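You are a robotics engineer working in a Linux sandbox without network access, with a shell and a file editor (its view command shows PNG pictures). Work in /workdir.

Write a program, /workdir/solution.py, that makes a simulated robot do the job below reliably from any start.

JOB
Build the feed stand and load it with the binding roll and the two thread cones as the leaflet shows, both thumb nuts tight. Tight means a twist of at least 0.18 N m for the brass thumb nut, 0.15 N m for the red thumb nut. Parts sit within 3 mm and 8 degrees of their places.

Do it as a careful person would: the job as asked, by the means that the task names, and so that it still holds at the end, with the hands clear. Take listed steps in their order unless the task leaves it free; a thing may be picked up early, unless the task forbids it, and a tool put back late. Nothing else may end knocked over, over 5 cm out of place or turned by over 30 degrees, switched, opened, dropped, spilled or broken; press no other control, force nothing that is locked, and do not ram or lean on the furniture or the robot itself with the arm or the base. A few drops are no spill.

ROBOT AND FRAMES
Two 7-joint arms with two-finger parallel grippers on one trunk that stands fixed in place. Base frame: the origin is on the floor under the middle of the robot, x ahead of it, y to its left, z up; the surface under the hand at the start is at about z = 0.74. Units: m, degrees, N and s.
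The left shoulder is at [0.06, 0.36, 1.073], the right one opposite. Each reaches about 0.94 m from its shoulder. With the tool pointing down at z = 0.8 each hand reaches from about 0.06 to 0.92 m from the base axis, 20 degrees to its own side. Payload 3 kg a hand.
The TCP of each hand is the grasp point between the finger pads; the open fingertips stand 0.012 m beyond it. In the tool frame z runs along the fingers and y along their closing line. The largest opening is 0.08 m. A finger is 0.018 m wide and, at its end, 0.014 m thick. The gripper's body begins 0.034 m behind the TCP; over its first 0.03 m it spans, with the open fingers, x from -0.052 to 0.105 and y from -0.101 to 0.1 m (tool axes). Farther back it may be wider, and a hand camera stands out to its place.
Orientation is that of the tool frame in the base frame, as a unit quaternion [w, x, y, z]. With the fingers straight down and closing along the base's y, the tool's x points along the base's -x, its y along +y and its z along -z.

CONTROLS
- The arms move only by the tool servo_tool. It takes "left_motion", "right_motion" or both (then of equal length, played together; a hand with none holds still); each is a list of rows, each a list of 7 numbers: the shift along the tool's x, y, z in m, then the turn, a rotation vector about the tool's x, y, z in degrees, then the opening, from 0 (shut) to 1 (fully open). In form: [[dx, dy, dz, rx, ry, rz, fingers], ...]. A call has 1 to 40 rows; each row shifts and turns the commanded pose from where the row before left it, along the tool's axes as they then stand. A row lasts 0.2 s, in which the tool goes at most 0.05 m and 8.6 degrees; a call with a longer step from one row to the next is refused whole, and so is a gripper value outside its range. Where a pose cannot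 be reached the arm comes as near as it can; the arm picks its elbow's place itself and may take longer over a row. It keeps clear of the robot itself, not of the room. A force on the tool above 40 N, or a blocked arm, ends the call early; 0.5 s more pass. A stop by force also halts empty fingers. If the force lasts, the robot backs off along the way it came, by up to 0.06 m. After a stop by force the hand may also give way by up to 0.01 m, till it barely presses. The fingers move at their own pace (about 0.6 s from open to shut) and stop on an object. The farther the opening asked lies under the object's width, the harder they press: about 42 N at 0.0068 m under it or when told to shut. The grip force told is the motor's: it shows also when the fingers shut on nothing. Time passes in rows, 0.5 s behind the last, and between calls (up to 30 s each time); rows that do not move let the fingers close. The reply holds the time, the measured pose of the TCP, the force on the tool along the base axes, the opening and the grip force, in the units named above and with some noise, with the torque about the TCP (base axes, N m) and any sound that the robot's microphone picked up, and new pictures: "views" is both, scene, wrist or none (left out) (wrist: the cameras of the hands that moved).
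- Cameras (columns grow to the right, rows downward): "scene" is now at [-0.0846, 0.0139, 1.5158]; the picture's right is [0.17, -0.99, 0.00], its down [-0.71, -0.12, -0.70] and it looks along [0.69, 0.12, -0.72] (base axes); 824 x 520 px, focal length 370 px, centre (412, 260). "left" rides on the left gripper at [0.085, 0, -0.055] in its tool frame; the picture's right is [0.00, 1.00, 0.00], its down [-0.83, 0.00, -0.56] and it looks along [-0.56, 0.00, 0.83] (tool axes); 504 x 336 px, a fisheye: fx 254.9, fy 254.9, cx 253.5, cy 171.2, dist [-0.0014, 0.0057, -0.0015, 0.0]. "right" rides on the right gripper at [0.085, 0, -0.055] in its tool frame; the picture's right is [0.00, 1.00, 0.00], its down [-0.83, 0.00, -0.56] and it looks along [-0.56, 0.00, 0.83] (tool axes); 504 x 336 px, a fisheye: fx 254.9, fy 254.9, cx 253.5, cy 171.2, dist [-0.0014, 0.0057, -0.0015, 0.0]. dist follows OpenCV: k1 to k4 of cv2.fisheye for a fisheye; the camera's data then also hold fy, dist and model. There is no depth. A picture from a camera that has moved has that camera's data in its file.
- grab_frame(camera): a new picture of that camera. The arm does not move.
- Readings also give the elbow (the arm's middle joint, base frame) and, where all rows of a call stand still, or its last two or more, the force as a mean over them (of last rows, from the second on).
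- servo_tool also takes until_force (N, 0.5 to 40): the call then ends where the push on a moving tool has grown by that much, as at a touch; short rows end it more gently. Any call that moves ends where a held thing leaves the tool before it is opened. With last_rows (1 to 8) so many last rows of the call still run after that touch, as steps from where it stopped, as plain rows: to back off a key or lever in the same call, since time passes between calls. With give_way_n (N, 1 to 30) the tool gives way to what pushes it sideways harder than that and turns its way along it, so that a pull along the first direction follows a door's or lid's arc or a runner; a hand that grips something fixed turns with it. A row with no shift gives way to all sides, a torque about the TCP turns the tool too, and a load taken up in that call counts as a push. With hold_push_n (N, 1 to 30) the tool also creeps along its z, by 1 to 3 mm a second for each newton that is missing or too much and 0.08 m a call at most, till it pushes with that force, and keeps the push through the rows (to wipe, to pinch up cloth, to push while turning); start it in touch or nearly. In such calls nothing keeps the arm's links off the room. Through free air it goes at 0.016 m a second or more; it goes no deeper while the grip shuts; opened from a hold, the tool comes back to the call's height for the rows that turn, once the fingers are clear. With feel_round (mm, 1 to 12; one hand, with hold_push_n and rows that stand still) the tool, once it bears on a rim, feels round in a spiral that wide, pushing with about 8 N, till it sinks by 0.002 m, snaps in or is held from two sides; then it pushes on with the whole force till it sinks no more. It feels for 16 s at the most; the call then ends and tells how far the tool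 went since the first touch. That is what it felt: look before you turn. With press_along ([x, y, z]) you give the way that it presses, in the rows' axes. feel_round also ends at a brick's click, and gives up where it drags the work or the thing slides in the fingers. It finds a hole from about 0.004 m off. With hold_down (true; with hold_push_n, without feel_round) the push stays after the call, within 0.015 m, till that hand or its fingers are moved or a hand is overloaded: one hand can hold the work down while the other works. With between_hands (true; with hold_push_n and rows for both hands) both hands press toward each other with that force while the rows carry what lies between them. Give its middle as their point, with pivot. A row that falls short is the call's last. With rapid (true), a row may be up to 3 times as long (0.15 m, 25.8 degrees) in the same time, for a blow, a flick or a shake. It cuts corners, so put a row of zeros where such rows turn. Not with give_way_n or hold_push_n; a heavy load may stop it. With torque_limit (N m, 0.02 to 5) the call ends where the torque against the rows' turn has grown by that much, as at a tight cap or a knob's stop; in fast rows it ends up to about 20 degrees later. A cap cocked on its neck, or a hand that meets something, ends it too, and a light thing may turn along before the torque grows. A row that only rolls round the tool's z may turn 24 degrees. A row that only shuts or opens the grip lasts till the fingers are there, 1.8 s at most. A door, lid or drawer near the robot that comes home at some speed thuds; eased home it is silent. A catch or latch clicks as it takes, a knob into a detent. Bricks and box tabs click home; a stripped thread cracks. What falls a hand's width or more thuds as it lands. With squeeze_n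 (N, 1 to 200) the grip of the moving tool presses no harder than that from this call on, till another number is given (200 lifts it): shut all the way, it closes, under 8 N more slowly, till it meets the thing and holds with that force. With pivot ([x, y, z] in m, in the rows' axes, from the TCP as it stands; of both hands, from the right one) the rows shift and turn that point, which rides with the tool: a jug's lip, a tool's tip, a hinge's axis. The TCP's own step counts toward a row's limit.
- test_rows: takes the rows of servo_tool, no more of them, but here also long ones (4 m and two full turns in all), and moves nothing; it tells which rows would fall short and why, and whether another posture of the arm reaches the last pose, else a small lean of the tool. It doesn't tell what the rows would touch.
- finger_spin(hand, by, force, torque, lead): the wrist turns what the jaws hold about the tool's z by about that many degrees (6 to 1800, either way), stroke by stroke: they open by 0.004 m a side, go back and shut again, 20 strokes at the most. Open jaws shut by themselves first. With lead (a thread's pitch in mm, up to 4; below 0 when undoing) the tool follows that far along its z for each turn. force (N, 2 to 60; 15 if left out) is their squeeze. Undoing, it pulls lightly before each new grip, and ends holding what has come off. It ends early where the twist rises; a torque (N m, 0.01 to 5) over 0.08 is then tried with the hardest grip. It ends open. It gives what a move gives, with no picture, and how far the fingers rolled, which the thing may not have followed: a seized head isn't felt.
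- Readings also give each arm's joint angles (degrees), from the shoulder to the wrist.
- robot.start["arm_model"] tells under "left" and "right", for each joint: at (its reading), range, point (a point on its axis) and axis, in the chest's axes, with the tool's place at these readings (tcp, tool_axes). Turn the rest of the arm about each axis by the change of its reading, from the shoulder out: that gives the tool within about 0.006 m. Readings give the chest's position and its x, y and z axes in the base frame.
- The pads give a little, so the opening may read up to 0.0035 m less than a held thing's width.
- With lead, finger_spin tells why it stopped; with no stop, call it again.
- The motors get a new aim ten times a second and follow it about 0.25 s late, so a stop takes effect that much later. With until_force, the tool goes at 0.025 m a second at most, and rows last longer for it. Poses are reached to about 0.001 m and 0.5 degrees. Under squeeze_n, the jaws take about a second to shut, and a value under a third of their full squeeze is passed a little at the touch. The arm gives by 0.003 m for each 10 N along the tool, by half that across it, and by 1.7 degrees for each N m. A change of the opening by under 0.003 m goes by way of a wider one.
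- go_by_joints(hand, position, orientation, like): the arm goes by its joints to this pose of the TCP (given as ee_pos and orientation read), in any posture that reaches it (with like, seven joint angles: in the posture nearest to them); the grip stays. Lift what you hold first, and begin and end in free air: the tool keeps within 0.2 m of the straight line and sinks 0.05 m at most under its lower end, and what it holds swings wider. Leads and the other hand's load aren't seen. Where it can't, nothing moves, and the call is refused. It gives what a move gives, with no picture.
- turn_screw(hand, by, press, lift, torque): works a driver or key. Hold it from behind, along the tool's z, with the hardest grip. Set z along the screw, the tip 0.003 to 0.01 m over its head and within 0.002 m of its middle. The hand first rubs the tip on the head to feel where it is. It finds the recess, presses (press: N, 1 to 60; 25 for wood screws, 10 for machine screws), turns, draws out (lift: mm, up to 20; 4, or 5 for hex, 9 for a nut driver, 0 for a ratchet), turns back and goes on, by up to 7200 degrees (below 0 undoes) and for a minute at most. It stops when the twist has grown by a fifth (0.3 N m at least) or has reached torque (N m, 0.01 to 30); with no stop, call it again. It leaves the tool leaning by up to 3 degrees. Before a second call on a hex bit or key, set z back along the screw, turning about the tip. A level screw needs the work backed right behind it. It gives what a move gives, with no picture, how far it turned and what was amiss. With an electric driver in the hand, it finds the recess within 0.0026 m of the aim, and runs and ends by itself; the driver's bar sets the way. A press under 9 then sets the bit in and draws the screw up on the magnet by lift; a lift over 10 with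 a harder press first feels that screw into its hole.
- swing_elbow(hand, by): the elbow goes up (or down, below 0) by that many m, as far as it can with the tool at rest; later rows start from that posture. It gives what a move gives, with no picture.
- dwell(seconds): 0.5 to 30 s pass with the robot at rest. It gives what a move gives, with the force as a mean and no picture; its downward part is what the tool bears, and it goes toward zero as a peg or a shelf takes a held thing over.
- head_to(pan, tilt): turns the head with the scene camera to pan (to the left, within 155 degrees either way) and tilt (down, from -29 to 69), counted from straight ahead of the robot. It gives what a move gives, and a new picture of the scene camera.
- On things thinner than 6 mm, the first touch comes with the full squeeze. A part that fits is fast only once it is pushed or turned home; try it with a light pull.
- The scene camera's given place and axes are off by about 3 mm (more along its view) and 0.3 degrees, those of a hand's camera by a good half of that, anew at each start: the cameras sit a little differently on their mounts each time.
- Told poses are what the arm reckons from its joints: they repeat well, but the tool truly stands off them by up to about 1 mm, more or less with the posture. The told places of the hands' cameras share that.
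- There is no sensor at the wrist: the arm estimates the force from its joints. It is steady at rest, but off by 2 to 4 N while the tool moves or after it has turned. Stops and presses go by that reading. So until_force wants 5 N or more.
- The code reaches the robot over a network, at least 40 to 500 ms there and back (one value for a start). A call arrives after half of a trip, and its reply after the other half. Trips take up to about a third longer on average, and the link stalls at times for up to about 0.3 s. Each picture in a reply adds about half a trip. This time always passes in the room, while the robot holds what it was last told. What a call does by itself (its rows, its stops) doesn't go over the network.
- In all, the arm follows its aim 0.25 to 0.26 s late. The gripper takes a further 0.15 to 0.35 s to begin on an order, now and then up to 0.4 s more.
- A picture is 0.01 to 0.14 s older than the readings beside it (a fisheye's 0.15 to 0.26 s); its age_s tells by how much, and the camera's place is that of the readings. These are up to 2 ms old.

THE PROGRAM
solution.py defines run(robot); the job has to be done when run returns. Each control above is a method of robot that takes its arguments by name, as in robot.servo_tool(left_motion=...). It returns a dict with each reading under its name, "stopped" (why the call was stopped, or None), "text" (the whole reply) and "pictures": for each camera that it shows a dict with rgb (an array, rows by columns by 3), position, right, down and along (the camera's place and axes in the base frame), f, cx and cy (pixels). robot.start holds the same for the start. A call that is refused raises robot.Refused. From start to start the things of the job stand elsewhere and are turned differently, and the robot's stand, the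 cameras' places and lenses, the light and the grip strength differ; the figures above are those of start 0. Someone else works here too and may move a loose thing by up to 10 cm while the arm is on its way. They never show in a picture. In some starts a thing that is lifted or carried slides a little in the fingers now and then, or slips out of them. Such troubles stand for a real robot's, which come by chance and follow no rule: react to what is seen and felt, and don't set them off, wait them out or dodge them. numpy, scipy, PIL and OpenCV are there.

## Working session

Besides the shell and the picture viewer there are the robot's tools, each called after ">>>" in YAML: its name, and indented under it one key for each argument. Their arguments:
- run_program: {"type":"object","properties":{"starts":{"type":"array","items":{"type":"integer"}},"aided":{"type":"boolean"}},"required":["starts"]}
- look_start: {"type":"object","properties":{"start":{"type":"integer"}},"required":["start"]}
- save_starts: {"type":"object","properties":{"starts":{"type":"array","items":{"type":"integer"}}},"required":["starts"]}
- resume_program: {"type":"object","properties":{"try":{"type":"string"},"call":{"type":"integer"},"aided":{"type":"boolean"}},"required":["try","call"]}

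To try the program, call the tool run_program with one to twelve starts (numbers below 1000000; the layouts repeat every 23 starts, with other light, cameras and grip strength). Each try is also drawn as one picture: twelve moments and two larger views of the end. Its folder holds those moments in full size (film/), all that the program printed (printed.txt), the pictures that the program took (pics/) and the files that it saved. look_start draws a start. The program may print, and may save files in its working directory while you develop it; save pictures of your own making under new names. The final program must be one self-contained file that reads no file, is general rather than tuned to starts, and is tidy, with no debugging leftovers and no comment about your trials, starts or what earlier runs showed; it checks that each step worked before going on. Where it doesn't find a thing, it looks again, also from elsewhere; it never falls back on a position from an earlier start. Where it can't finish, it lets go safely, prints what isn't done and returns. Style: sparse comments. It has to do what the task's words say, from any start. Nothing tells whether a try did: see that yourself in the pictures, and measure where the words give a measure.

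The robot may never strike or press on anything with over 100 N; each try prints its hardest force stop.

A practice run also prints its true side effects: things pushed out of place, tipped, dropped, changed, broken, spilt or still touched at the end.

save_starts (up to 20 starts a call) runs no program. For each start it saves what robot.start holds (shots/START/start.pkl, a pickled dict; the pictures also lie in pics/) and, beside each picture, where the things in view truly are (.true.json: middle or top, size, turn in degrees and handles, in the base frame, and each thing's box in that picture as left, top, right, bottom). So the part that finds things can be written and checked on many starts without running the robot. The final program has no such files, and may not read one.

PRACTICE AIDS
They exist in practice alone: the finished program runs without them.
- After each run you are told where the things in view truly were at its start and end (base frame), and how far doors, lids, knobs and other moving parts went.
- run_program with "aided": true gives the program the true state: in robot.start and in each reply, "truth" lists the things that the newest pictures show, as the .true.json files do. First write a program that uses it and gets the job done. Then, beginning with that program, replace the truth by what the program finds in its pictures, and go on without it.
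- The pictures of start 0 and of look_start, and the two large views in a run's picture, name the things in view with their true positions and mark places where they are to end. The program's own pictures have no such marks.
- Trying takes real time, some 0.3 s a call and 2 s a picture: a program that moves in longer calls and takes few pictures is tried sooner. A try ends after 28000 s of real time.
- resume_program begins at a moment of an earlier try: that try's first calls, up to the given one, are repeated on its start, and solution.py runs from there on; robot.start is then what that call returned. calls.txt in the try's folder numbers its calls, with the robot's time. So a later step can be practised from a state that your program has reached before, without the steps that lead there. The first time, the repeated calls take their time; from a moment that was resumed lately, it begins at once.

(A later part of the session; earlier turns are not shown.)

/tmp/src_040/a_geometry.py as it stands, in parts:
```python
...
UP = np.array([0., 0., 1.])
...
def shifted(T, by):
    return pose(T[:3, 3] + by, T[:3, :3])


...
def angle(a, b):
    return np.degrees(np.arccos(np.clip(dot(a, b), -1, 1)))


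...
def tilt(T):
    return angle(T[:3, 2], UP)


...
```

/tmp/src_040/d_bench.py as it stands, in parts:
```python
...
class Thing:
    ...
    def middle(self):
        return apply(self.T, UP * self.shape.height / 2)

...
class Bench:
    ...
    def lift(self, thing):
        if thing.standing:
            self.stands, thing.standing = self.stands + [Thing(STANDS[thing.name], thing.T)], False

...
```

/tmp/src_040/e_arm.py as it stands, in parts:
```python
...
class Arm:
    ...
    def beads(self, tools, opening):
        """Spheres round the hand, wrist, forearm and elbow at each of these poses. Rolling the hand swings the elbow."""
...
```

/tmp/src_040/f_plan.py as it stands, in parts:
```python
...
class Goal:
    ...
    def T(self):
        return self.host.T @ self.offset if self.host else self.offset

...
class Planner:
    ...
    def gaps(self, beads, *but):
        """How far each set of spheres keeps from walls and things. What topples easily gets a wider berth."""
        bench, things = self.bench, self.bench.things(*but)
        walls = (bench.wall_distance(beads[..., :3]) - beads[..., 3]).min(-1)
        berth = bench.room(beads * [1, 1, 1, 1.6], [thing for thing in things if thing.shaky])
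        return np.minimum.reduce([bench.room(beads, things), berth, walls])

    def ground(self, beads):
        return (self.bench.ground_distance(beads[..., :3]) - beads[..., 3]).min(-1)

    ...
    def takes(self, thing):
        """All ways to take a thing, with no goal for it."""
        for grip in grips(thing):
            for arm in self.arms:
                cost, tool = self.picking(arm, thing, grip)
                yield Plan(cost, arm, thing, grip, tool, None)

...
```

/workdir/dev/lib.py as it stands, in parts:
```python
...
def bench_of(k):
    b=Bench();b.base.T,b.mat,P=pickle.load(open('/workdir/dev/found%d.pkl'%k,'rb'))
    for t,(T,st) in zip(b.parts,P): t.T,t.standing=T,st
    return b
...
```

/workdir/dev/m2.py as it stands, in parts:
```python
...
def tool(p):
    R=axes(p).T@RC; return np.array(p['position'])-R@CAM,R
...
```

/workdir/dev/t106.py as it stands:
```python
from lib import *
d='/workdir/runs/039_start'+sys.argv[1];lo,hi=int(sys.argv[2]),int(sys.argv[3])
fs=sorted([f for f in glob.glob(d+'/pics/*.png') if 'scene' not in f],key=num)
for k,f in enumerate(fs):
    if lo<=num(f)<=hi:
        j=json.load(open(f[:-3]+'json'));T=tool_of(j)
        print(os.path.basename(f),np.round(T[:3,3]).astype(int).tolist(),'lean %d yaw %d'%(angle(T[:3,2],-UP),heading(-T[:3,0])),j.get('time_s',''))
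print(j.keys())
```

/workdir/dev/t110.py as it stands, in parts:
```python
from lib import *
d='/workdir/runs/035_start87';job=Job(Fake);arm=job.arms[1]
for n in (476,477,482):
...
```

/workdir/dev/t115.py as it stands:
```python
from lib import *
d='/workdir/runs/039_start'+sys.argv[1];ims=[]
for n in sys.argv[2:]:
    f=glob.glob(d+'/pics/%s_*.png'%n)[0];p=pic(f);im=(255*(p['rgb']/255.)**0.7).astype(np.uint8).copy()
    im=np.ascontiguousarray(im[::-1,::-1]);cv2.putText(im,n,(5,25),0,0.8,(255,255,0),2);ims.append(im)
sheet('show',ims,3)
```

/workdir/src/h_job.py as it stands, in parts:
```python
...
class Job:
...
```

>>> run_program:
  starts: [111,134,115,118,119,122,125,127,128,130,132,136]
  aided: false

```text
start 111: the program ran to its end; ended at 1477 s after 585 calls; force stops 0; side effects: none; picture: runs/040_start111/film.png
truly, at the start (base frame, m): red felt washer middle [0.72, 0.342, 0.763], turned -90.0 degrees; white reel flange middle [0.857, 0.498, 0.759], turned -88.0 degrees; small binding roll middle [0.82, 0.348, 0.764], turned -90.0 degrees; yellow reel flange middle [0.589, 0.488, 0.76], turned 146.0 degrees; brake spring middle [0.653, 0.372, 0.769], turned -90.0 degrees; green guide roller middle [0.593, 0.345, 0.776], turned -90.0 degrees; spool pin middle [0.593, -0.105, 0.794], turned -90.0 degrees; spool plate middle [0.835, -0.118, 0.765], turned -90.0 degrees; orange foam pad middle [0.747, -0.118, 0.765], turned -90.0 degrees; cone holder middle [0.561, -0.031, 0.772], turned 15.0 degrees; small black thread cone middle [0.862, -0.372, 0.785], turned -89.0 degrees; spool pin middle [0.593, -0.157, 0.794], turned -90.0 degrees; spool plate middle [0.835, -0.206, 0.765], turned -90.0 degrees; orange foam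 pad middle [0.747, -0.206, 0.765], turned -90.0 degrees; cone holder middle [0.739, -0.3, 0.772], turned 129.0 degrees; small red thread cone middle [0.655, -0.371, 0.785], turned -121.0 degrees
truly, at the end (base frame, m): white reel flange middle [0.694, 0.21, 0.775], turned 111.0 degrees; small binding roll middle [0.695, 0.21, 0.783], turned -172.0 degrees; yellow reel flange middle [0.694, 0.21, 0.804], turned 158.0 degrees; brake spring middle [0.695, 0.211, 0.821], turned -100.0 degrees; green guide roller middle [0.638, 0.14, 0.779], turned -100.0 degrees; spool plate middle [0.677, -0.01, 0.786], turned 40.0 degrees; orange foam pad middle [0.677, 0.088, 0.789], turned 1.0 degrees; small black thread cone middle [0.677, 0.087, 0.838], turned 14.0 degrees; spool pin middle [0.677, -0.01, 0.806], turned -90.0 degrees; spool plate middle [0.677, 0.088, 0.786], turned 31.0 degrees; orange foam pad middle [0.677, -0.01, 0.789], turned 20.0 degrees; cone holder middle [0.677, -0.01, 0.813], turned 129.0 degrees; small red thread cone middle [0.676, -0.011, 0.838], turned -122.0 degrees; square mast middle [0.741, 0.039, 0.854], turned -90.0 degrees; thread guide arm middle [0.71, 0.04, 0.925], turned -90.0 degrees; brass thumb nut middle [0.694, 0.21, 0.836], turned 14.0 degrees
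Trying again: the yellow flange slipped out of the fingers.
Trying again: the pin slipped out of the fingers.
Trying again: no clear way for the right arm.
Trying again: the red nut slipped out of the fingers.
The feed stand is built and loaded, and both thumb nuts are tight.

start 134: the program ran to its end; ended at 1286 s after 545 calls; force stops 0; side effects: none; picture: runs/040_start134/film.png
truly, at the start (base frame, m): red felt washer middle [0.72, 0.342, 0.763], turned -90.0 degrees; white reel flange middle [0.857, 0.498, 0.759], turned -88.0 degrees; small binding roll middle [0.82, 0.348, 0.764], turned -90.0 degrees; yellow reel flange middle [0.589, 0.488, 0.76], turned 146.0 degrees; brake spring middle [0.653, 0.372, 0.769], turned -90.0 degrees; green guide roller middle [0.593, 0.345, 0.776], turned -90.0 degrees; spool pin middle [0.593, -0.105, 0.794], turned -90.0 degrees; spool plate middle [0.835, -0.118, 0.765], turned -90.0 degrees; orange foam pad middle [0.747, -0.118, 0.765], turned -90.0 degrees; cone holder middle [0.561, -0.031, 0.772], turned 15.0 degrees; small black thread cone middle [0.862, -0.372, 0.785], turned -89.0 degrees; spool pin middle [0.593, -0.157, 0.794], turned -90.0 degrees; spool plate middle [0.835, -0.206, 0.765], turned -90.0 degrees; orange foam pad middle [0.747, -0.206, 0.765], turned -90.0 degrees; cone holder middle [0.739, -0.3, 0.772], turned 129.0 degrees; small red thread cone middle [0.655, -0.371, 0.785], turned -121.0 degrees
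truly, at the end (base frame, m): white reel flange middle [0.694, 0.21, 0.775], turned 116.0 degrees; small binding roll middle [0.693, 0.209, 0.783], turned 141.0 degrees; yellow reel flange middle [0.694, 0.21, 0.804], turned 146.0 degrees; brake spring middle [0.694, 0.211, 0.821], turned 150.0 degrees; green guide roller middle [0.639, 0.14, 0.779], turned -122.0 degrees; spool plate middle [0.677, -0.01, 0.786], turned 50.0 degrees; orange foam pad middle [0.676, 0.088, 0.789], turned 20.0 degrees; cone holder middle [0.676, -0.01, 0.813], turned 15.0 degrees; small black thread cone middle [0.677, 0.088, 0.838], turned 43.0 degrees; spool pin middle [0.677, -0.01, 0.806], turned -89.0 degrees; spool plate middle [0.676, 0.088, 0.786], turned 21.0 degrees; orange foam pad middle [0.676, -0.01, 0.789], turned -69.0 degrees; small red thread cone middle [0.677, -0.01, 0.838], turned -121.0 degrees; square mast middle [0.741, 0.04, 0.854], turned -92.0 degrees; thread guide arm middle [0.71, 0.041, 0.925], turned -93.0 degrees; brass thumb nut middle [0.694, 0.21, 0.836], turned 9.0 degrees
Trying again: the washer slipped out of the fingers.
Trying again: no clear way for the right arm.
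The feed stand is built and loaded, and both thumb nuts are tight.

start 115: the program ran to its end; ended at 1298 s after 554 calls; force stops 0; side effects: none; picture: runs/040_start115/film.png
truly, at the start (base frame, m): red felt washer middle [0.72, 0.292, 0.763], turned -90.0 degrees; white reel flange middle [0.78, 0.45, 0.759], turned 119.0 degrees; small binding roll middle [0.82, 0.298, 0.764], turned -90.0 degrees; yellow reel flange middle [0.615, 0.489, 0.76], turned 170.0 degrees; brake spring middle [0.653, 0.322, 0.769], turned -90.0 degrees; green guide roller middle [0.593, 0.295, 0.776], turned -90.0 degrees; spool pin middle [0.593, -0.155, 0.794], turned -90.0 degrees; spool plate middle [0.835, -0.168, 0.765], turned -90.0 degrees; orange foam pad middle [0.747, -0.168, 0.765], turned -90.0 degrees; cone holder middle [0.838, -0.41, 0.755], turned -167.0 degrees; small black thread cone middle [0.921, -0.357, 0.785], turned -27.0 degrees; spool pin middle [0.593, -0.207, 0.794], turned -90.0 degrees; spool plate middle [0.835, -0.256, 0.765], turned -90.0 degrees; orange foam pad middle [0.747, -0.256, 0.765], turned -90.0 degrees; cone holder middle [0.819, -0.099, 0.772], turned 46.0 degrees; small red thread cone middle [0.665, -0.316, 0.797], turned 133.0 degrees
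truly, at the end (base frame, m): white reel flange middle [0.694, 0.16, 0.775], turned -41.0 degrees; small binding roll middle [0.695, 0.159, 0.783], turned 179.0 degrees; yellow reel flange middle [0.694, 0.16, 0.804], turned 111.0 degrees; brake spring middle [0.694, 0.161, 0.821], turned 140.0 degrees; green guide roller middle [0.638, 0.09, 0.779], turned 110.0 degrees; spool plate middle [0.677, -0.06, 0.786], turned -15.0 degrees; orange foam pad middle [0.677, 0.038, 0.789], turned 0.0 degrees; small black thread cone middle [0.677, 0.037, 0.838], turned 73.0 degrees; spool plate middle [0.677, 0.038, 0.786], turned 0.0 degrees; orange foam pad middle [0.677, -0.06, 0.789], turned -41.0 degrees; small red thread cone middle [0.676, -0.061, 0.838], turned 134.0 degrees; square mast middle [0.741, -0.01, 0.854], turned -90.0 degrees; thread guide arm middle [0.71, -0.011, 0.925], turned -90.0 degrees; brass thumb nut middle [0.694, 0.16, 0.836], turned -20.0 degrees; red thumb nut middle [0.741, -0.01, 0.944], turned 56.0 degrees; door lever middle [0.389, 0.616, 1.021], turned to -0.0 degrees (shut 0.0, open 40.0)
truly, parts that move: door lever turns from 0 (shut) to 40 (open) degrees: -0 at the start, -0 to -0 on the way, -0 at the end
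Trying again: the brass nut slipped out of the fingers.
Trying again: the black cone slipped out of the fingers.
Trying again: the red cone slipped out of the fingers.
The feed stand is built and loaded, and both thumb nuts are tight.

start 118: the program ran to its end; ended at 1431 s after 565 calls; force stops 0; side effects: none; picture: runs/040_start118/film.png
truly, at the start (base frame, m): red felt washer middle [0.72, 0.342, 0.763], turned -90.0 degrees; white reel flange middle [0.837, 0.508, 0.759], turned 53.0 degrees; small binding roll middle [0.82, 0.348, 0.764], turned -90.0 degrees; yellow reel flange middle [0.657, 0.512, 0.76], turned 2.0 degrees; brake spring middle [0.653, 0.372, 0.769], turned -90.0 degrees; green guide roller middle [0.593, 0.345, 0.776], turned -90.0 degrees; spool pin middle [0.593, -0.105, 0.794], turned -90.0 degrees; spool plate middle [0.835, -0.118, 0.765], turned -90.0 degrees; orange foam pad middle [0.747, -0.118, 0.765], turned -90.0 degrees; cone holder middle [0.908, -0.141, 0.76], turned 142.0 degrees; small black thread cone middle [0.837, -0.357, 0.785], turned -101.0 degrees; spool pin middle [0.593, -0.157, 0.794], turned -90.0 degrees; spool plate middle [0.835, -0.206, 0.765], turned -90.0 degrees; orange foam pad middle [0.747, -0.206, 0.765], turned -90.0 degrees; cone holder middle [0.688, -0.311, 0.772], turned 178.0 degrees; small red thread cone middle [0.76, -0.288, 0.797], turned -90.0 degrees
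truly, at the end (base frame, m): white reel flange middle [0.693, 0.21, 0.775], turned -40.0 degrees; small binding roll middle [0.692, 0.211, 0.783], turned 120.0 degrees; yellow reel flange middle [0.693, 0.21, 0.804], turned 2.0 degrees; brake spring middle [0.694, 0.21, 0.821], turned -164.0 degrees; green guide roller middle [0.638, 0.14, 0.779], turned -179.0 degrees; spool plate middle [0.676, 0.088, 0.786], turned -130.0 degrees; orange foam pad middle [0.676, 0.088, 0.789], turned 0.0 degrees; cone holder middle [0.676, -0.01, 0.813], turned -107.0 degrees; small black thread cone middle [0.675, 0.087, 0.838], turned -170.0 degrees; spool pin middle [0.676, -0.01, 0.806], turned -90.0 degrees; spool plate middle [0.677, -0.01, 0.786], turned 69.0 degrees; orange foam pad middle [0.676, -0.009, 0.789], turned 180.0 degrees; small red thread cone middle [0.676, -0.011, 0.838], turned -89.0 degrees; square mast middle [0.74, 0.04, 0.854], turned -92.0 degrees; thread guide arm middle [0.71, 0.041, 0.925], turned -92.0 degrees; brass thumb nut middle [0.693, 0.211, 0.836], turned -148.0 degrees
Trying again: the brass nut slipped out of the fingers.
Trying again: the brass nut slipped out of the fingers.
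Trying again: the guide slipped out of the fingers.
The feed stand is built and loaded, and both thumb nuts are tight.

start 119: the program ran to its end; ended at 977 s after 382 calls; force stops 0; side effects: none; picture: runs/040_start119/film.png
truly, at the start (base frame, m): red felt washer middle [0.72, 0.342, 0.763], turned -90.0 degrees; white reel flange middle [0.8, 0.472, 0.759], turned -90.0 degrees; small binding roll middle [0.82, 0.348, 0.764], turned -90.0 degrees; yellow reel flange middle [0.63, 0.522, 0.76], turned 142.0 degrees; brake spring middle [0.653, 0.372, 0.769], turned -90.0 degrees; green guide roller middle [0.593, 0.345, 0.776], turned -90.0 degrees; spool pin middle [0.593, -0.105, 0.794], turned -90.0 degrees; spool plate middle [0.835, -0.118, 0.765], turned -90.0 degrees; orange foam pad middle [0.747, -0.118, 0.765], turned -90.0 degrees; cone holder middle [0.928, -0.145, 0.76], turned 105.0 degrees; small black thread cone middle [0.661, -0.359, 0.785], turned 105.0 degrees; spool pin middle [0.593, -0.157, 0.794], turned -90.0 degrees; spool plate middle [0.835, -0.206, 0.765], turned -90.0 degrees; orange foam pad middle [0.747, -0.206, 0.765], turned -90.0 degrees; cone holder middle [0.563, -0.209, 0.772], turned 61.0 degrees; small red thread cone middle [0.761, -0.359, 0.785], turned 80.0 degrees
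truly, at the end (base frame, m): white reel flange middle [0.693, 0.211, 0.775], turned -180.0 degrees; small binding roll middle [0.692, 0.21, 0.783], turned 132.0 degrees; yellow reel flange middle [0.693, 0.211, 0.804], turned 143.0 degrees; brake spring middle [0.693, 0.211, 0.821], turned -157.0 degrees; green guide roller middle [0.638, 0.14, 0.779], turned 110.0 degrees; spool pin middle [0.676, 0.088, 0.806], turned -87.0 degrees; spool plate middle [0.676, -0.01, 0.786], turned 42.0 degrees; orange foam pad middle [0.676, 0.088, 0.789], turned 1.0 degrees; cone holder middle [0.928, -0.145, 0.76], turned 105.0 degrees; small black thread cone middle [0.661, -0.359, 0.785], turned 105.0 degrees; spool pin middle [0.676, -0.009, 0.806], turned -89.0 degrees; spool plate middle [0.675, 0.089, 0.786], turned -120.0 degrees; orange foam pad middle [0.676, -0.009, 0.789], turned -30.0 degrees; cone holder middle [0.676, 0.088, 0.813], turned -176.0 degrees; small red thread cone middle [0.761, -0.359, 0.785], turned 80.0 degrees; square mast middle [0.845, -0.288, 0.842], turned -90.0 degrees
Trying again: the pin does not sit in its place.
Trying again: there is no way to take the holder.
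Trying again: there is no way to take the holder.
Trying again: there is no way to take the holder.
Trying again: there is no way to take the holder.
Trying again: there is no way to take the holder.
Stopped: the holder could not be fitted. Not fitted: holder, black cone, red cone, mast, guide, red nut.

start 122: the program ran to its end; ended at 1152 s after 512 calls; force stops 0; side effects: none; picture: runs/040_start122/film.png
truly, at the start (base frame, m): red felt washer middle [0.72, 0.292, 0.763], turned -90.0 degrees; white reel flange middle [0.805, 0.449, 0.759], turned 67.0 degrees; small binding roll middle [0.82, 0.298, 0.764], turned -90.0 degrees; yellow reel flange middle [0.593, 0.453, 0.76], turned 45.0 degrees; brake spring middle [0.653, 0.322, 0.769], turned -90.0 degrees; green guide roller middle [0.593, 0.295, 0.776], turned -90.0 degrees; spool pin middle [0.593, -0.155, 0.794], turned -90.0 degrees; spool plate middle [0.835, -0.168, 0.765], turned -90.0 degrees; orange foam pad middle [0.747, -0.168, 0.765], turned -90.0 degrees; cone holder middle [0.933, -0.265, 0.76], turned -166.0 degrees; small black thread cone middle [0.912, -0.2, 0.785], turned 96.0 degrees; spool pin middle [0.593, -0.207, 0.794], turned -90.0 degrees; spool plate middle [0.835, -0.256, 0.765], turned -90.0 degrees; orange foam pad middle [0.747, -0.256, 0.765], turned -90.0 degrees; cone holder middle [0.776, -0.334, 0.772], turned -138.0 degrees; small red thread cone middle [0.697, -0.421, 0.785], turned -52.0 degrees
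truly, at the end (base frame, m): white reel flange middle [0.694, 0.16, 0.775], turned -12.0 degrees; small binding roll middle [0.694, 0.159, 0.783], turned 170.0 degrees; yellow reel flange middle [0.694, 0.16, 0.804], turned 45.0 degrees; brake spring middle [0.694, 0.161, 0.821], turned -171.0 degrees; green guide roller middle [0.638, 0.09, 0.779], turned 170.0 degrees; spool plate middle [0.677, -0.06, 0.786], turned -10.0 degrees; orange foam pad middle [0.676, 0.038, 0.789], turned 1.0 degrees; small black thread cone middle [0.676, 0.038, 0.838], turned -74.0 degrees; spool plate middle [0.676, 0.038, 0.786], turned -29.0 degrees; orange foam pad middle [0.677, -0.06, 0.789], turned -112.0 degrees; small red thread cone middle [0.676, -0.061, 0.838], turned -51.0 degrees; square mast middle [0.741, -0.01, 0.854], turned -90.0 degrees; thread guide arm middle [0.71, -0.011, 0.925], turned -90.0 degrees; brass thumb nut middle [0.694, 0.16, 0.836], turned -97.0 degrees; red thumb nut middle [0.741, -0.01, 0.944], turned -74.0 degrees; door lever middle [0.389, 0.616, 1.021], turned to -0.0 degrees (shut 0.0, open 40.0)
truly, parts that move: door lever turns from 0 (shut) to 40 (open) degrees: -0 at the start, -0 to -0 on the way, -0 at the end
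The feed stand is built and loaded, and both thumb nuts are tight.

start 125: the program ran to its end; ended at 1352 s after 516 calls; force stops 0; side effects: none; picture: runs/040_start125/film.png
truly, at the start (base frame, m): red felt washer middle [0.72, 0.242, 0.763], turned -90.0 degrees; white reel flange middle [0.832, 0.461, 0.758], turned -153.0 degrees; small binding roll middle [0.82, 0.248, 0.764], turned -90.0 degrees; yellow reel flange middle [0.609, 0.391, 0.76], turned 144.0 degrees; brake spring middle [0.653, 0.272, 0.769], turned -90.0 degrees; green guide roller middle [0.593, 0.245, 0.776], turned -90.0 degrees; spool pin middle [0.593, -0.205, 0.794], turned -90.0 degrees; spool plate middle [0.835, -0.218, 0.765], turned -90.0 degrees; orange foam pad middle [0.747, -0.218, 0.765], turned -90.0 degrees; cone holder middle [0.755, -0.451, 0.76], turned -60.0 degrees; small black thread cone middle [0.674, -0.425, 0.797], turned -39.0 degrees; spool pin middle [0.593, -0.257, 0.794], turned -90.0 degrees; spool plate middle [0.835, -0.306, 0.765], turned -90.0 degrees; orange foam pad middle [0.747, -0.306, 0.765], turned -90.0 degrees; cone holder middle [0.583, -0.426, 0.772], turned -140.0 degrees; small red thread cone middle [0.942, -0.354, 0.785], turned -13.0 degrees
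truly, at the end (base frame, m): white reel flange middle [0.693, 0.111, 0.775], turned 26.0 degrees; small binding roll middle [0.692, 0.11, 0.783], turned -156.0 degrees; yellow reel flange middle [0.693, 0.11, 0.804], turned 145.0 degrees; brake spring middle [0.692, 0.111, 0.821], turned -142.0 degrees; green guide roller middle [0.638, 0.041, 0.779], turned -169.0 degrees; spool plate middle [0.677, -0.11, 0.786], turned 10.0 degrees; orange foam pad middle [0.676, -0.011, 0.789], turned 1.0 degrees; small black thread cone middle [0.675, -0.011, 0.838], turned -39.0 degrees; spool plate middle [0.676, -0.011, 0.786], turned 30.0 degrees; orange foam pad middle [0.677, -0.11, 0.789], turned 40.0 degrees; small red thread cone middle [0.677, -0.11, 0.838], turned 138.0 degrees; square mast middle [0.74, -0.06, 0.854], turned -92.0 degrees; thread guide arm middle [0.71, -0.058, 0.925], turned -93.0 degrees; brass thumb nut middle [0.693, 0.111, 0.836], turned 29.0 degrees; red thumb nut middle [0.74, -0.06, 0.944], turned 50.0 degrees; door lever middle [0.389, 0.566, 1.021], turned to -0.0 degrees (shut 0.0, open 40.0)
truly, parts that move: door lever turns from 0 (shut) to 40 (open) degrees: -0 at the start, -0 to -0 on the way, -0 at the end
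Trying again: the mast slipped out of the fingers.
The feed stand is built and loaded, and both thumb nuts are tight.

start 127: the program ran to its end; ended at 1269 s after 544 calls; force stops 0; side effects: none; picture: runs/040_start127/film.png
truly, at the start (base frame, m): red felt washer middle [0.72, 0.292, 0.763], turned -90.0 degrees; white reel flange middle [0.876, 0.431, 0.759], turned -178.0 degrees; small binding roll middle [0.82, 0.298, 0.764], turned -90.0 degrees; yellow reel flange middle [0.605, 0.484, 0.76], turned -35.0 degrees; brake spring middle [0.653, 0.322, 0.769], turned -90.0 degrees; green guide roller middle [0.593, 0.295, 0.776], turned -90.0 degrees; spool pin middle [0.593, -0.155, 0.794], turned -90.0 degrees; spool plate middle [0.835, -0.168, 0.765], turned -90.0 degrees; orange foam pad middle [0.747, -0.168, 0.765], turned -90.0 degrees; cone holder middle [0.555, -0.049, 0.772], turned 39.0 degrees; small black thread cone middle [0.606, -0.351, 0.797], turned -65.0 degrees; spool pin middle [0.593, -0.207, 0.794], turned -90.0 degrees; spool plate middle [0.835, -0.256, 0.765], turned -90.0 degrees; orange foam pad middle [0.747, -0.256, 0.765], turned -90.0 degrees; cone holder middle [0.938, -0.362, 0.76], turned -137.0 degrees; small red thread cone middle [0.751, -0.411, 0.785], turned 125.0 degrees
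truly, at the end (base frame, m): white reel flange middle [0.694, 0.16, 0.775], turned 23.0 degrees; small binding roll middle [0.693, 0.16, 0.783], turned 149.0 degrees; yellow reel flange middle [0.694, 0.16, 0.804], turned -94.0 degrees; brake spring middle [0.694, 0.16, 0.821], turned -147.0 degrees; green guide roller middle [0.638, 0.09, 0.779], turned 148.0 degrees; spool plate middle [0.677, -0.06, 0.786], turned -2.0 degrees; orange foam pad middle [0.677, 0.039, 0.789], turned 0.0 degrees; small black thread cone middle [0.676, 0.038, 0.838], turned -44.0 degrees; spool plate middle [0.677, 0.039, 0.786], turned -30.0 degrees; orange foam pad middle [0.677, -0.06, 0.789], turned -80.0 degrees; small red thread cone middle [0.676, -0.06, 0.838], turned 125.0 degrees; square mast middle [0.74, -0.01, 0.854], turned -2.0 degrees; thread guide arm middle [0.71, -0.009, 0.925], turned -92.0 degrees; brass thumb nut middle [0.694, 0.161, 0.836], turned 22.0 degrees; red thumb nut middle [0.74, -0.01, 0.944], turned 142.0 degrees; door lever middle [0.389, 0.616, 1.021], turned to -0.0 degrees (shut 0.0, open 40.0)
truly, parts that move: door lever turns from 0 (shut) to 40 (open) degrees: -0 at the start, -0 to -0 on the way, -0 at the end
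Trying again: the spring slipped out of the fingers.
Trying again: the brass nut slipped out of the fingers.
The feed stand is built and loaded, and both thumb nuts are tight.

start 128: the program ran to its end; ended at 1344 s after 514 calls; force stops 0; side effects: none; picture: runs/040_start128/film.png
truly, at the start (base frame, m): red felt washer middle [0.72, 0.292, 0.763], turned -90.0 degrees; white reel flange middle [0.785, 0.475, 0.759], turned -88.0 degrees; small binding roll middle [0.82, 0.298, 0.764], turned -90.0 degrees; yellow reel flange middle [0.609, 0.506, 0.759], turned 55.0 degrees; brake spring middle [0.653, 0.322, 0.769], turned -90.0 degrees; green guide roller middle [0.593, 0.295, 0.776], turned -90.0 degrees; spool pin middle [0.593, -0.155, 0.794], turned -90.0 degrees; spool plate middle [0.835, -0.168, 0.765], turned -90.0 degrees; orange foam pad middle [0.747, -0.168, 0.765], turned -90.0 degrees; cone holder middle [0.904, -0.202, 0.765], turned 9.0 degrees; small black thread cone middle [0.609, -0.363, 0.797], turned 115.0 degrees; spool pin middle [0.593, -0.207, 0.794], turned -90.0 degrees; spool plate middle [0.835, -0.256, 0.765], turned -90.0 degrees; orange foam pad middle [0.747, -0.256, 0.765], turned -90.0 degrees; cone holder middle [0.819, -0.418, 0.76], turned 62.0 degrees; small red thread cone middle [0.793, -0.334, 0.797], turned 10.0 degrees
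truly, at the end (base frame, m): white reel flange middle [0.692, 0.161, 0.775], turned -138.0 degrees; small binding roll middle [0.692, 0.161, 0.783], turned 127.0 degrees; yellow reel flange middle [0.693, 0.161, 0.804], turned 115.0 degrees; brake spring middle [0.693, 0.161, 0.821], turned -170.0 degrees; green guide roller middle [0.637, 0.09, 0.779], turned -60.0 degrees; spool plate middle [0.676, -0.06, 0.786], turned 21.0 degrees; orange foam pad middle [0.676, 0.039, 0.789], turned 1.0 degrees; small black thread cone middle [0.675, 0.038, 0.838], turned 115.0 degrees; spool plate middle [0.676, 0.039, 0.786], turned 50.0 degrees; orange foam pad middle [0.676, -0.06, 0.789], turned -90.0 degrees; small red thread cone middle [0.678, -0.06, 0.838], turned 121.0 degrees; square mast middle [0.74, -0.01, 0.854], turned -91.0 degrees; thread guide arm middle [0.709, -0.009, 0.925], turned -92.0 degrees; brass thumb nut middle [0.693, 0.161, 0.836], turned -98.0 degrees; red thumb nut middle [0.74, -0.01, 0.944], turned 134.0 degrees; door lever middle [0.389, 0.616, 1.021], turned to -0.0 degrees (shut 0.0, open 40.0)
truly, parts that move: door lever turns from 0 (shut) to 40 (open) degrees: -0 at the start, -0 to -0 on the way, -0 at the end
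The feed stand is built and loaded, and both thumb nuts are tight.

start 130: the program ran to its end; ended at 1478 s after 556 calls; force stops 0; side effects: none; picture: runs/040_start130/film.png
truly, at the start (base frame, m): red felt washer middle [0.72, 0.292, 0.763], turned -90.0 degrees; white reel flange middle [0.786, 0.465, 0.759], turned 1.0 degrees; small binding roll middle [0.82, 0.298, 0.764], turned -90.0 degrees; yellow reel flange middle [0.635, 0.447, 0.76], turned 77.0 degrees; brake spring middle [0.653, 0.322, 0.769], turned -90.0 degrees; green guide roller middle [0.593, 0.295, 0.776], turned -90.0 degrees; spool pin middle [0.593, -0.155, 0.794], turned -90.0 degrees; spool plate middle [0.835, -0.168, 0.765], turned -90.0 degrees; orange foam pad middle [0.747, -0.168, 0.765], turned -90.0 degrees; cone holder middle [0.585, -0.023, 0.772], turned 85.0 degrees; small black thread cone middle [0.568, -0.372, 0.797], turned -145.0 degrees; spool pin middle [0.593, -0.207, 0.794], turned -90.0 degrees; spool plate middle [0.835, -0.256, 0.765], turned -90.0 degrees; orange foam pad middle [0.747, -0.256, 0.765], turned -90.0 degrees; cone holder middle [0.92, -0.386, 0.755], turned -96.0 degrees; small red thread cone middle [0.667, -0.191, 0.797], turned 35.0 degrees
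truly, at the end (base frame, m): white reel flange middle [0.694, 0.161, 0.775], turned -139.0 degrees; small binding roll middle [0.693, 0.16, 0.783], turned -70.0 degrees; yellow reel flange middle [0.694, 0.16, 0.804], turned 58.0 degrees; brake spring middle [0.693, 0.161, 0.821], turned 77.0 degrees; green guide roller middle [0.638, 0.09, 0.779], turned 113.0 degrees; spool plate middle [0.676, -0.059, 0.786], turned 20.0 degrees; orange foam pad middle [0.677, 0.039, 0.789], turned -60.0 degrees; small black thread cone middle [0.676, 0.038, 0.838], turned -125.0 degrees; spool plate middle [0.677, 0.038, 0.786], turned 10.0 degrees; orange foam pad middle [0.677, -0.059, 0.789], turned -10.0 degrees; small red thread cone middle [0.676, -0.06, 0.838], turned 35.0 degrees; square mast middle [0.741, -0.01, 0.854], turned -92.0 degrees; thread guide arm middle [0.71, -0.009, 0.925], turned -92.0 degrees; brass thumb nut middle [0.694, 0.161, 0.836], turned -115.0 degrees; red thumb nut middle [0.74, -0.01, 0.944], turned -129.0 degrees; door lever middle [0.389, 0.616, 1.021], turned to -0.0 degrees (shut 0.0, open 40.0)
truly, parts that move: door lever turns from 0 (shut) to 40 (open) degrees: -0 at the start, -0 to -0 on the way, -0 at the end
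Trying again: the holder slipped out of the fingers.
Trying again: the mast slipped out of the fingers.
The feed stand is built and loaded, and both thumb nuts are tight.

start 132: the program ran to its end; ended at 1210 s after 509 calls; force stops 0; side effects: none; picture: runs/040_start132/film.png
truly, at the start (base frame, m): red felt washer middle [0.72, 0.292, 0.763], turned -90.0 degrees; white reel flange middle [0.836, 0.506, 0.758], turned 150.0 degrees; small binding roll middle [0.82, 0.298, 0.764], turned -90.0 degrees; yellow reel flange middle [0.653, 0.422, 0.76], turned -90.0 degrees; brake spring middle [0.653, 0.322, 0.769], turned -90.0 degrees; green guide roller middle [0.593, 0.295, 0.776], turned -90.0 degrees; spool pin middle [0.593, -0.155, 0.794], turned -90.0 degrees; spool plate middle [0.835, -0.168, 0.765], turned -90.0 degrees; orange foam pad middle [0.747, -0.168, 0.765], turned -90.0 degrees; cone holder middle [0.677, -0.266, 0.772], turned -7.0 degrees; small black thread cone middle [0.922, -0.301, 0.785], turned 53.0 degrees; spool pin middle [0.593, -0.207, 0.794], turned -90.0 degrees; spool plate middle [0.835, -0.256, 0.765], turned -90.0 degrees; orange foam pad middle [0.747, -0.256, 0.765], turned -90.0 degrees; cone holder middle [0.61, -0.352, 0.772], turned 7.0 degrees; small red thread cone middle [0.781, -0.424, 0.785], turned 131.0 degrees
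truly, at the end (base frame, m): white reel flange middle [0.694, 0.16, 0.775], turned -81.0 degrees; small binding roll middle [0.694, 0.16, 0.783], turned -78.0 degrees; yellow reel flange middle [0.694, 0.16, 0.804], turned -90.0 degrees; brake spring middle [0.693, 0.161, 0.821], turned -150.0 degrees; green guide roller middle [0.638, 0.091, 0.779], turned 171.0 degrees; spool plate middle [0.677, -0.06, 0.786], turned -10.0 degrees; orange foam pad middle [0.676, 0.038, 0.789], turned 0.0 degrees; small black thread cone middle [0.678, 0.037, 0.838], turned 154.0 degrees; spool plate middle [0.676, 0.038, 0.786], turned -20.0 degrees; orange foam pad middle [0.677, -0.06, 0.789], turned -110.0 degrees; small red thread cone middle [0.676, -0.061, 0.838], turned 131.0 degrees; square mast middle [0.739, -0.01, 0.855], turned 0.0 degrees; thread guide arm middle [0.707, -0.01, 0.925], turned -90.0 degrees; brass thumb nut middle [0.694, 0.161, 0.836], turned -83.0 degrees; red thumb nut middle [0.737, -0.01, 0.944], turned -23.0 degrees; door lever middle [0.389, 0.616, 1.021], turned to -0.0 degrees (shut 0.0, open 40.0)
truly, parts that move: door lever turns from 0 (shut) to 40 (open) degrees: -0 at the start, -0 to -0 on the way, -0 at the end
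Trying again: the brass nut slipped out of the fingers.
The feed stand is built and loaded, and both thumb nuts are tight.

start 136: the program ran to its end; ended at 1258 s after 522 calls; force stops 0; side effects: none; picture: runs/040_start136/film.png
truly, at the start (base frame, m): red felt washer middle [0.72, 0.292, 0.763], turned -90.0 degrees; white reel flange middle [0.827, 0.491, 0.759], turned 108.0 degrees; small binding roll middle [0.82, 0.298, 0.764], turned -90.0 degrees; yellow reel flange middle [0.604, 0.439, 0.76], turned -1.0 degrees; brake spring middle [0.653, 0.322, 0.769], turned -90.0 degrees; green guide roller middle [0.593, 0.295, 0.776], turned -90.0 degrees; spool pin middle [0.593, -0.155, 0.794], turned -90.0 degrees; spool plate middle [0.835, -0.168, 0.765], turned -90.0 degrees; orange foam pad middle [0.747, -0.168, 0.765], turned -90.0 degrees; cone holder middle [0.927, -0.297, 0.76], turned 175.0 degrees; small black thread cone middle [0.577, -0.288, 0.797], turned -146.0 degrees; spool pin middle [0.593, -0.207, 0.794], turned -90.0 degrees; spool plate middle [0.835, -0.256, 0.765], turned -90.0 degrees; orange foam pad middle [0.747, -0.256, 0.765], turned -90.0 degrees; cone holder middle [0.556, -0.046, 0.772], turned 9.0 degrees; small red thread cone middle [0.81, -0.406, 0.785], turned -111.0 degrees
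truly, at the end (base frame, m): white reel flange middle [0.694, 0.16, 0.775], turned 8.0 degrees; small binding roll middle [0.694, 0.16, 0.783], turned -87.0 degrees; yellow reel flange middle [0.694, 0.16, 0.804], turned 0.0 degrees; brake spring middle [0.694, 0.16, 0.821], turned -150.0 degrees; green guide roller middle [0.639, 0.09, 0.779], turned 180.0 degrees; spool plate middle [0.677, -0.06, 0.786], turned -9.0 degrees; orange foam pad middle [0.677, 0.038, 0.789], turned 7.0 degrees; small black thread cone middle [0.676, 0.038, 0.838], turned -126.0 degrees; spool plate middle [0.677, 0.038, 0.786], turned -70.0 degrees; orange foam pad middle [0.677, -0.06, 0.789], turned -80.0 degrees; small red thread cone middle [0.677, -0.061, 0.838], turned -110.0 degrees; square mast middle [0.741, -0.011, 0.854], turned -2.0 degrees; thread guide arm middle [0.71, -0.01, 0.925], turned -93.0 degrees; brass thumb nut middle [0.694, 0.16, 0.836], turned -52.0 degrees; red thumb nut middle [0.741, -0.011, 0.944], turned 113.0 degrees; door lever middle [0.389, 0.616, 1.021], turned to -0.0 degrees (shut 0.0, open 40.0)
truly, parts that move: door lever turns from 0 (shut) to 40 (open) degrees: -0 at the start, -0 to -0 on the way, -0 at the end
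Trying again: the pad slipped out of the fingers.
The feed stand is built and loaded, and both thumb nuts are tight.
```

```bash
cd /workdir/dev; cat t19.py | head -30; cat > t118.py <<'EOF'
from t92 import *
job=Job(Fake);job.bench=b=bench_of(4);P=job.planner;P.bench=b
H=[p for p in b.parts if p.name=='holder'];h=max(H,key=lambda p:p.middle[0]);print(h.T[:3,3].round(1),tilt(h.T),b.mat[:3,3].round(1))
for p in b.parts:
    if p is not h and p.name not in('mast','guide','red nut','red cone','black cone'): b.lift(p);p.T=None
T0=h.T.copy()
for dx in (-2,0,1,2,3,4):
    h.T=shifted(T0,[dx,0,0]);t=sorted(P.takes(h),key=first)[:2]
    print(dx,[(p.arm.side,round(p.cost,1),round(angle(p.grip.tool[:3,2],-UP)),P.gaps(p.arm.beads(p.tool[None],p.grip.opening),h).round(1),P.ground(p.arm.beads(p.tool[None],p.grip.opening)).round(1),np.round(p.tool[:3,2],2)) for p in t],flush=True)
EOF
(OMP_NUM_THREADS=1 timeout 60 python t118.py | cut -c1-260 | head) ; sed -i "s/039_start/040_start/" t106.py t115.py; OMP_NUM_THREADS=1 python t106.py 119 335 390 | awk '{printf "%s%s", $0, (NR%2?"  |  ":"\n")}' | head -24;  python t106.py 132 480 520 | head; sed -i "s/040_start/035_start/" t106.py; python t106.py 73 300 380 | awk '$2 ~ /\[9/' | head -5; sed -i "s/035_start/040_start/" t106.py
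```

```text
from lib import *
import time
def goals(b):
    on=lambda at,z,e,kind='post': Goal(b.base,pose((*at,z)),e-z,kind)
    yield 'roller',on(ROLLER_PIN,12,47)
    yield 'washer',on(SPINDLE,12,86)
    yield 'white flange',on(SPINDLE,16,86)
    yield 'roll',on(SPINDLE,31,86,'hub')
    yield 'yellow flange',on(SPINDLE,44,86)
    yield 'spring',on(SPINDLE,61,86)
    yield 'brass nut',on(SPINDLE,78.3,86,'thread')
    for s in SOCKETS: yield 'pin',on(s,12,29.6)
    for n,z in (('plate',30),('pad',33),('holder',41)):
        for s in SOCKETS: yield n,on(s,z,96)
    yield 'black cone',on(SOCKETS[0],41,96)
    yield 'red cone',on(SOCKETS[1],41,96)
    yield 'mast',on(MAST_SOCKET,12,42)
    yield 'guide',on(MAST_SOCKET,161,180)
    yield 'red nut',on(MAST_SOCKET,183,192.5,'thread')
for k in map(int,sys.argv[1:]):
    b=bench_of(k);arms=[Arm(Fake,s) for s in ('left','right')];P=Planner(b,arms);t0=time.time();out=[]
    for name,goal in goals(b):
        for it in range(8):
            cands=[t for t in b.parts if t.name==name and not t.seated]
            plan=P.next_move(cands,goal)
            if not plan.arm:
                pickle.dump((b,goal),open('/tmp/stuck%d.pkl'%k,'wb'))
                out.append('**%s NONE**'%name);t=cands[0];t.T=goal.T;t.seated=True;t.standing=False;break
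            if not plan.goal: out.append('**%s FETCH**'%name);t=plan.thing;t.T=goal.T;t.seated=True;break
            t=plan.thing;c,turns,h=P.placing(plan.arm,t,plan.grip.tool,plan.grip.width,plan.goal or goal)
[ 928.6 -147.   741.1] 0.132039676208607 [715.5 109.5 740. ]
-2 [('right', np.float64(6.5), 39, array([3.5]), array([27.8]), array([ 0.62,  0.11, -0.78])), ('right', np.float64(7.1), 45, array([3.3]), array([16.8]), array([ 0.7 ,  0.12, -0.71]))]
0 [('right', np.float64(6.5), 39, array([3.5]), array([27.8]), array([ 0.62,  0.11, -0.78])), ('right', np.float64(7.2), 45, array([3.5]), array([25.2]), array([ 0.7 ,  0.12, -0.71]))]
1 [('right', np.float64(6.6), 39, array([3.5]), array([27.8]), array([ 0.62,  0.11, -0.78])), ('right', np.float64(7.2), 45, array([3.5]), array([25.2]), array([ 0.7 ,  0.12, -0.71]))]
2 [('right', np.float64(7.2), 45, array([3.5]), array([25.2]), array([ 0.7 ,  0.12, -0.71])), ('left', np.float64(inf), 0, array([-10.5]), array([22.1]), array([ 0.,  0., -1.]))]
3 [('right', np.float64(7.2), 45, array([3.5]), array([25.2]), array([ 0.7 ,  0.12, -0.71])), ('left', np.float64(inf), 0, array([-10.5]), array([22.1]), array([ 0.,  0., -1.]))]
4 [('right', np.float64(7.2), 45, array([3.5]), array([25.2]), array([ 0.7 ,  0.12, -0.71])), ('left', np.float64(inf), 0, array([-10.5]), array([22.1]), array([ 0.,  0., -1.]))]
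339_right.png [675, 89, 908] lean 0 yaw 90   |  346_right.png [677, 89, 921] lean 0 yaw 90 
347_right.png [747, -205, 840] lean 0 yaw 70   |  348_right.png [747, -205, 799] lean 0 yaw 0 
354_right.png [676, -7, 907] lean 0 yaw 60   |  361_right.png [678, -9, 921] lean 0 yaw 59 
362_right.png [558, -210, 854] lean 5 yaw 90   |  363_right.png [561, -209, 813] lean 10 yaw 20 
368_right.png [678, 89, 930] lean 9 yaw 140   |  376_right.png [677, 89, 948] lean 8 yaw 141 
379_right.png [778, -182, 992] lean 0 yaw -56   |  380_right.png [778, -182, 993] lean 0 yaw 43 
381_right.png [779, -182, 994] lean 0 yaw 144   |  383_left.png [579, 241, 1020] lean 0 yaw 0 
384_left.png [579, 491, 1020] lean 0 yaw 0   |  386_left.png [769, 442, 1020] lean 0 yaw -89 
387_left.png [769, 262, 1020] lean 0 yaw 69   |  dict_keys(['position', 'right', 'down', 'along', 'f', 'cx', 'cy', 'fy', 'dist', 'model', 'age_s'])
486_right.png [739, -10, 983] lean 0 yaw -169 
502_right.png [739, -11, 982] lean 0 yaw -169 
514_right.png [740, -10, 980] lean 0 yaw -169 
dict_keys(['position', 'right', 'down', 'along', 'f', 'cx', 'cy', 'fy', 'dist', 'model', 'age_s'])
366_right.png [925, -147, 890] lean 45 yaw 114 
367_right.png [924, -146, 808] lean 44 yaw -170 
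```

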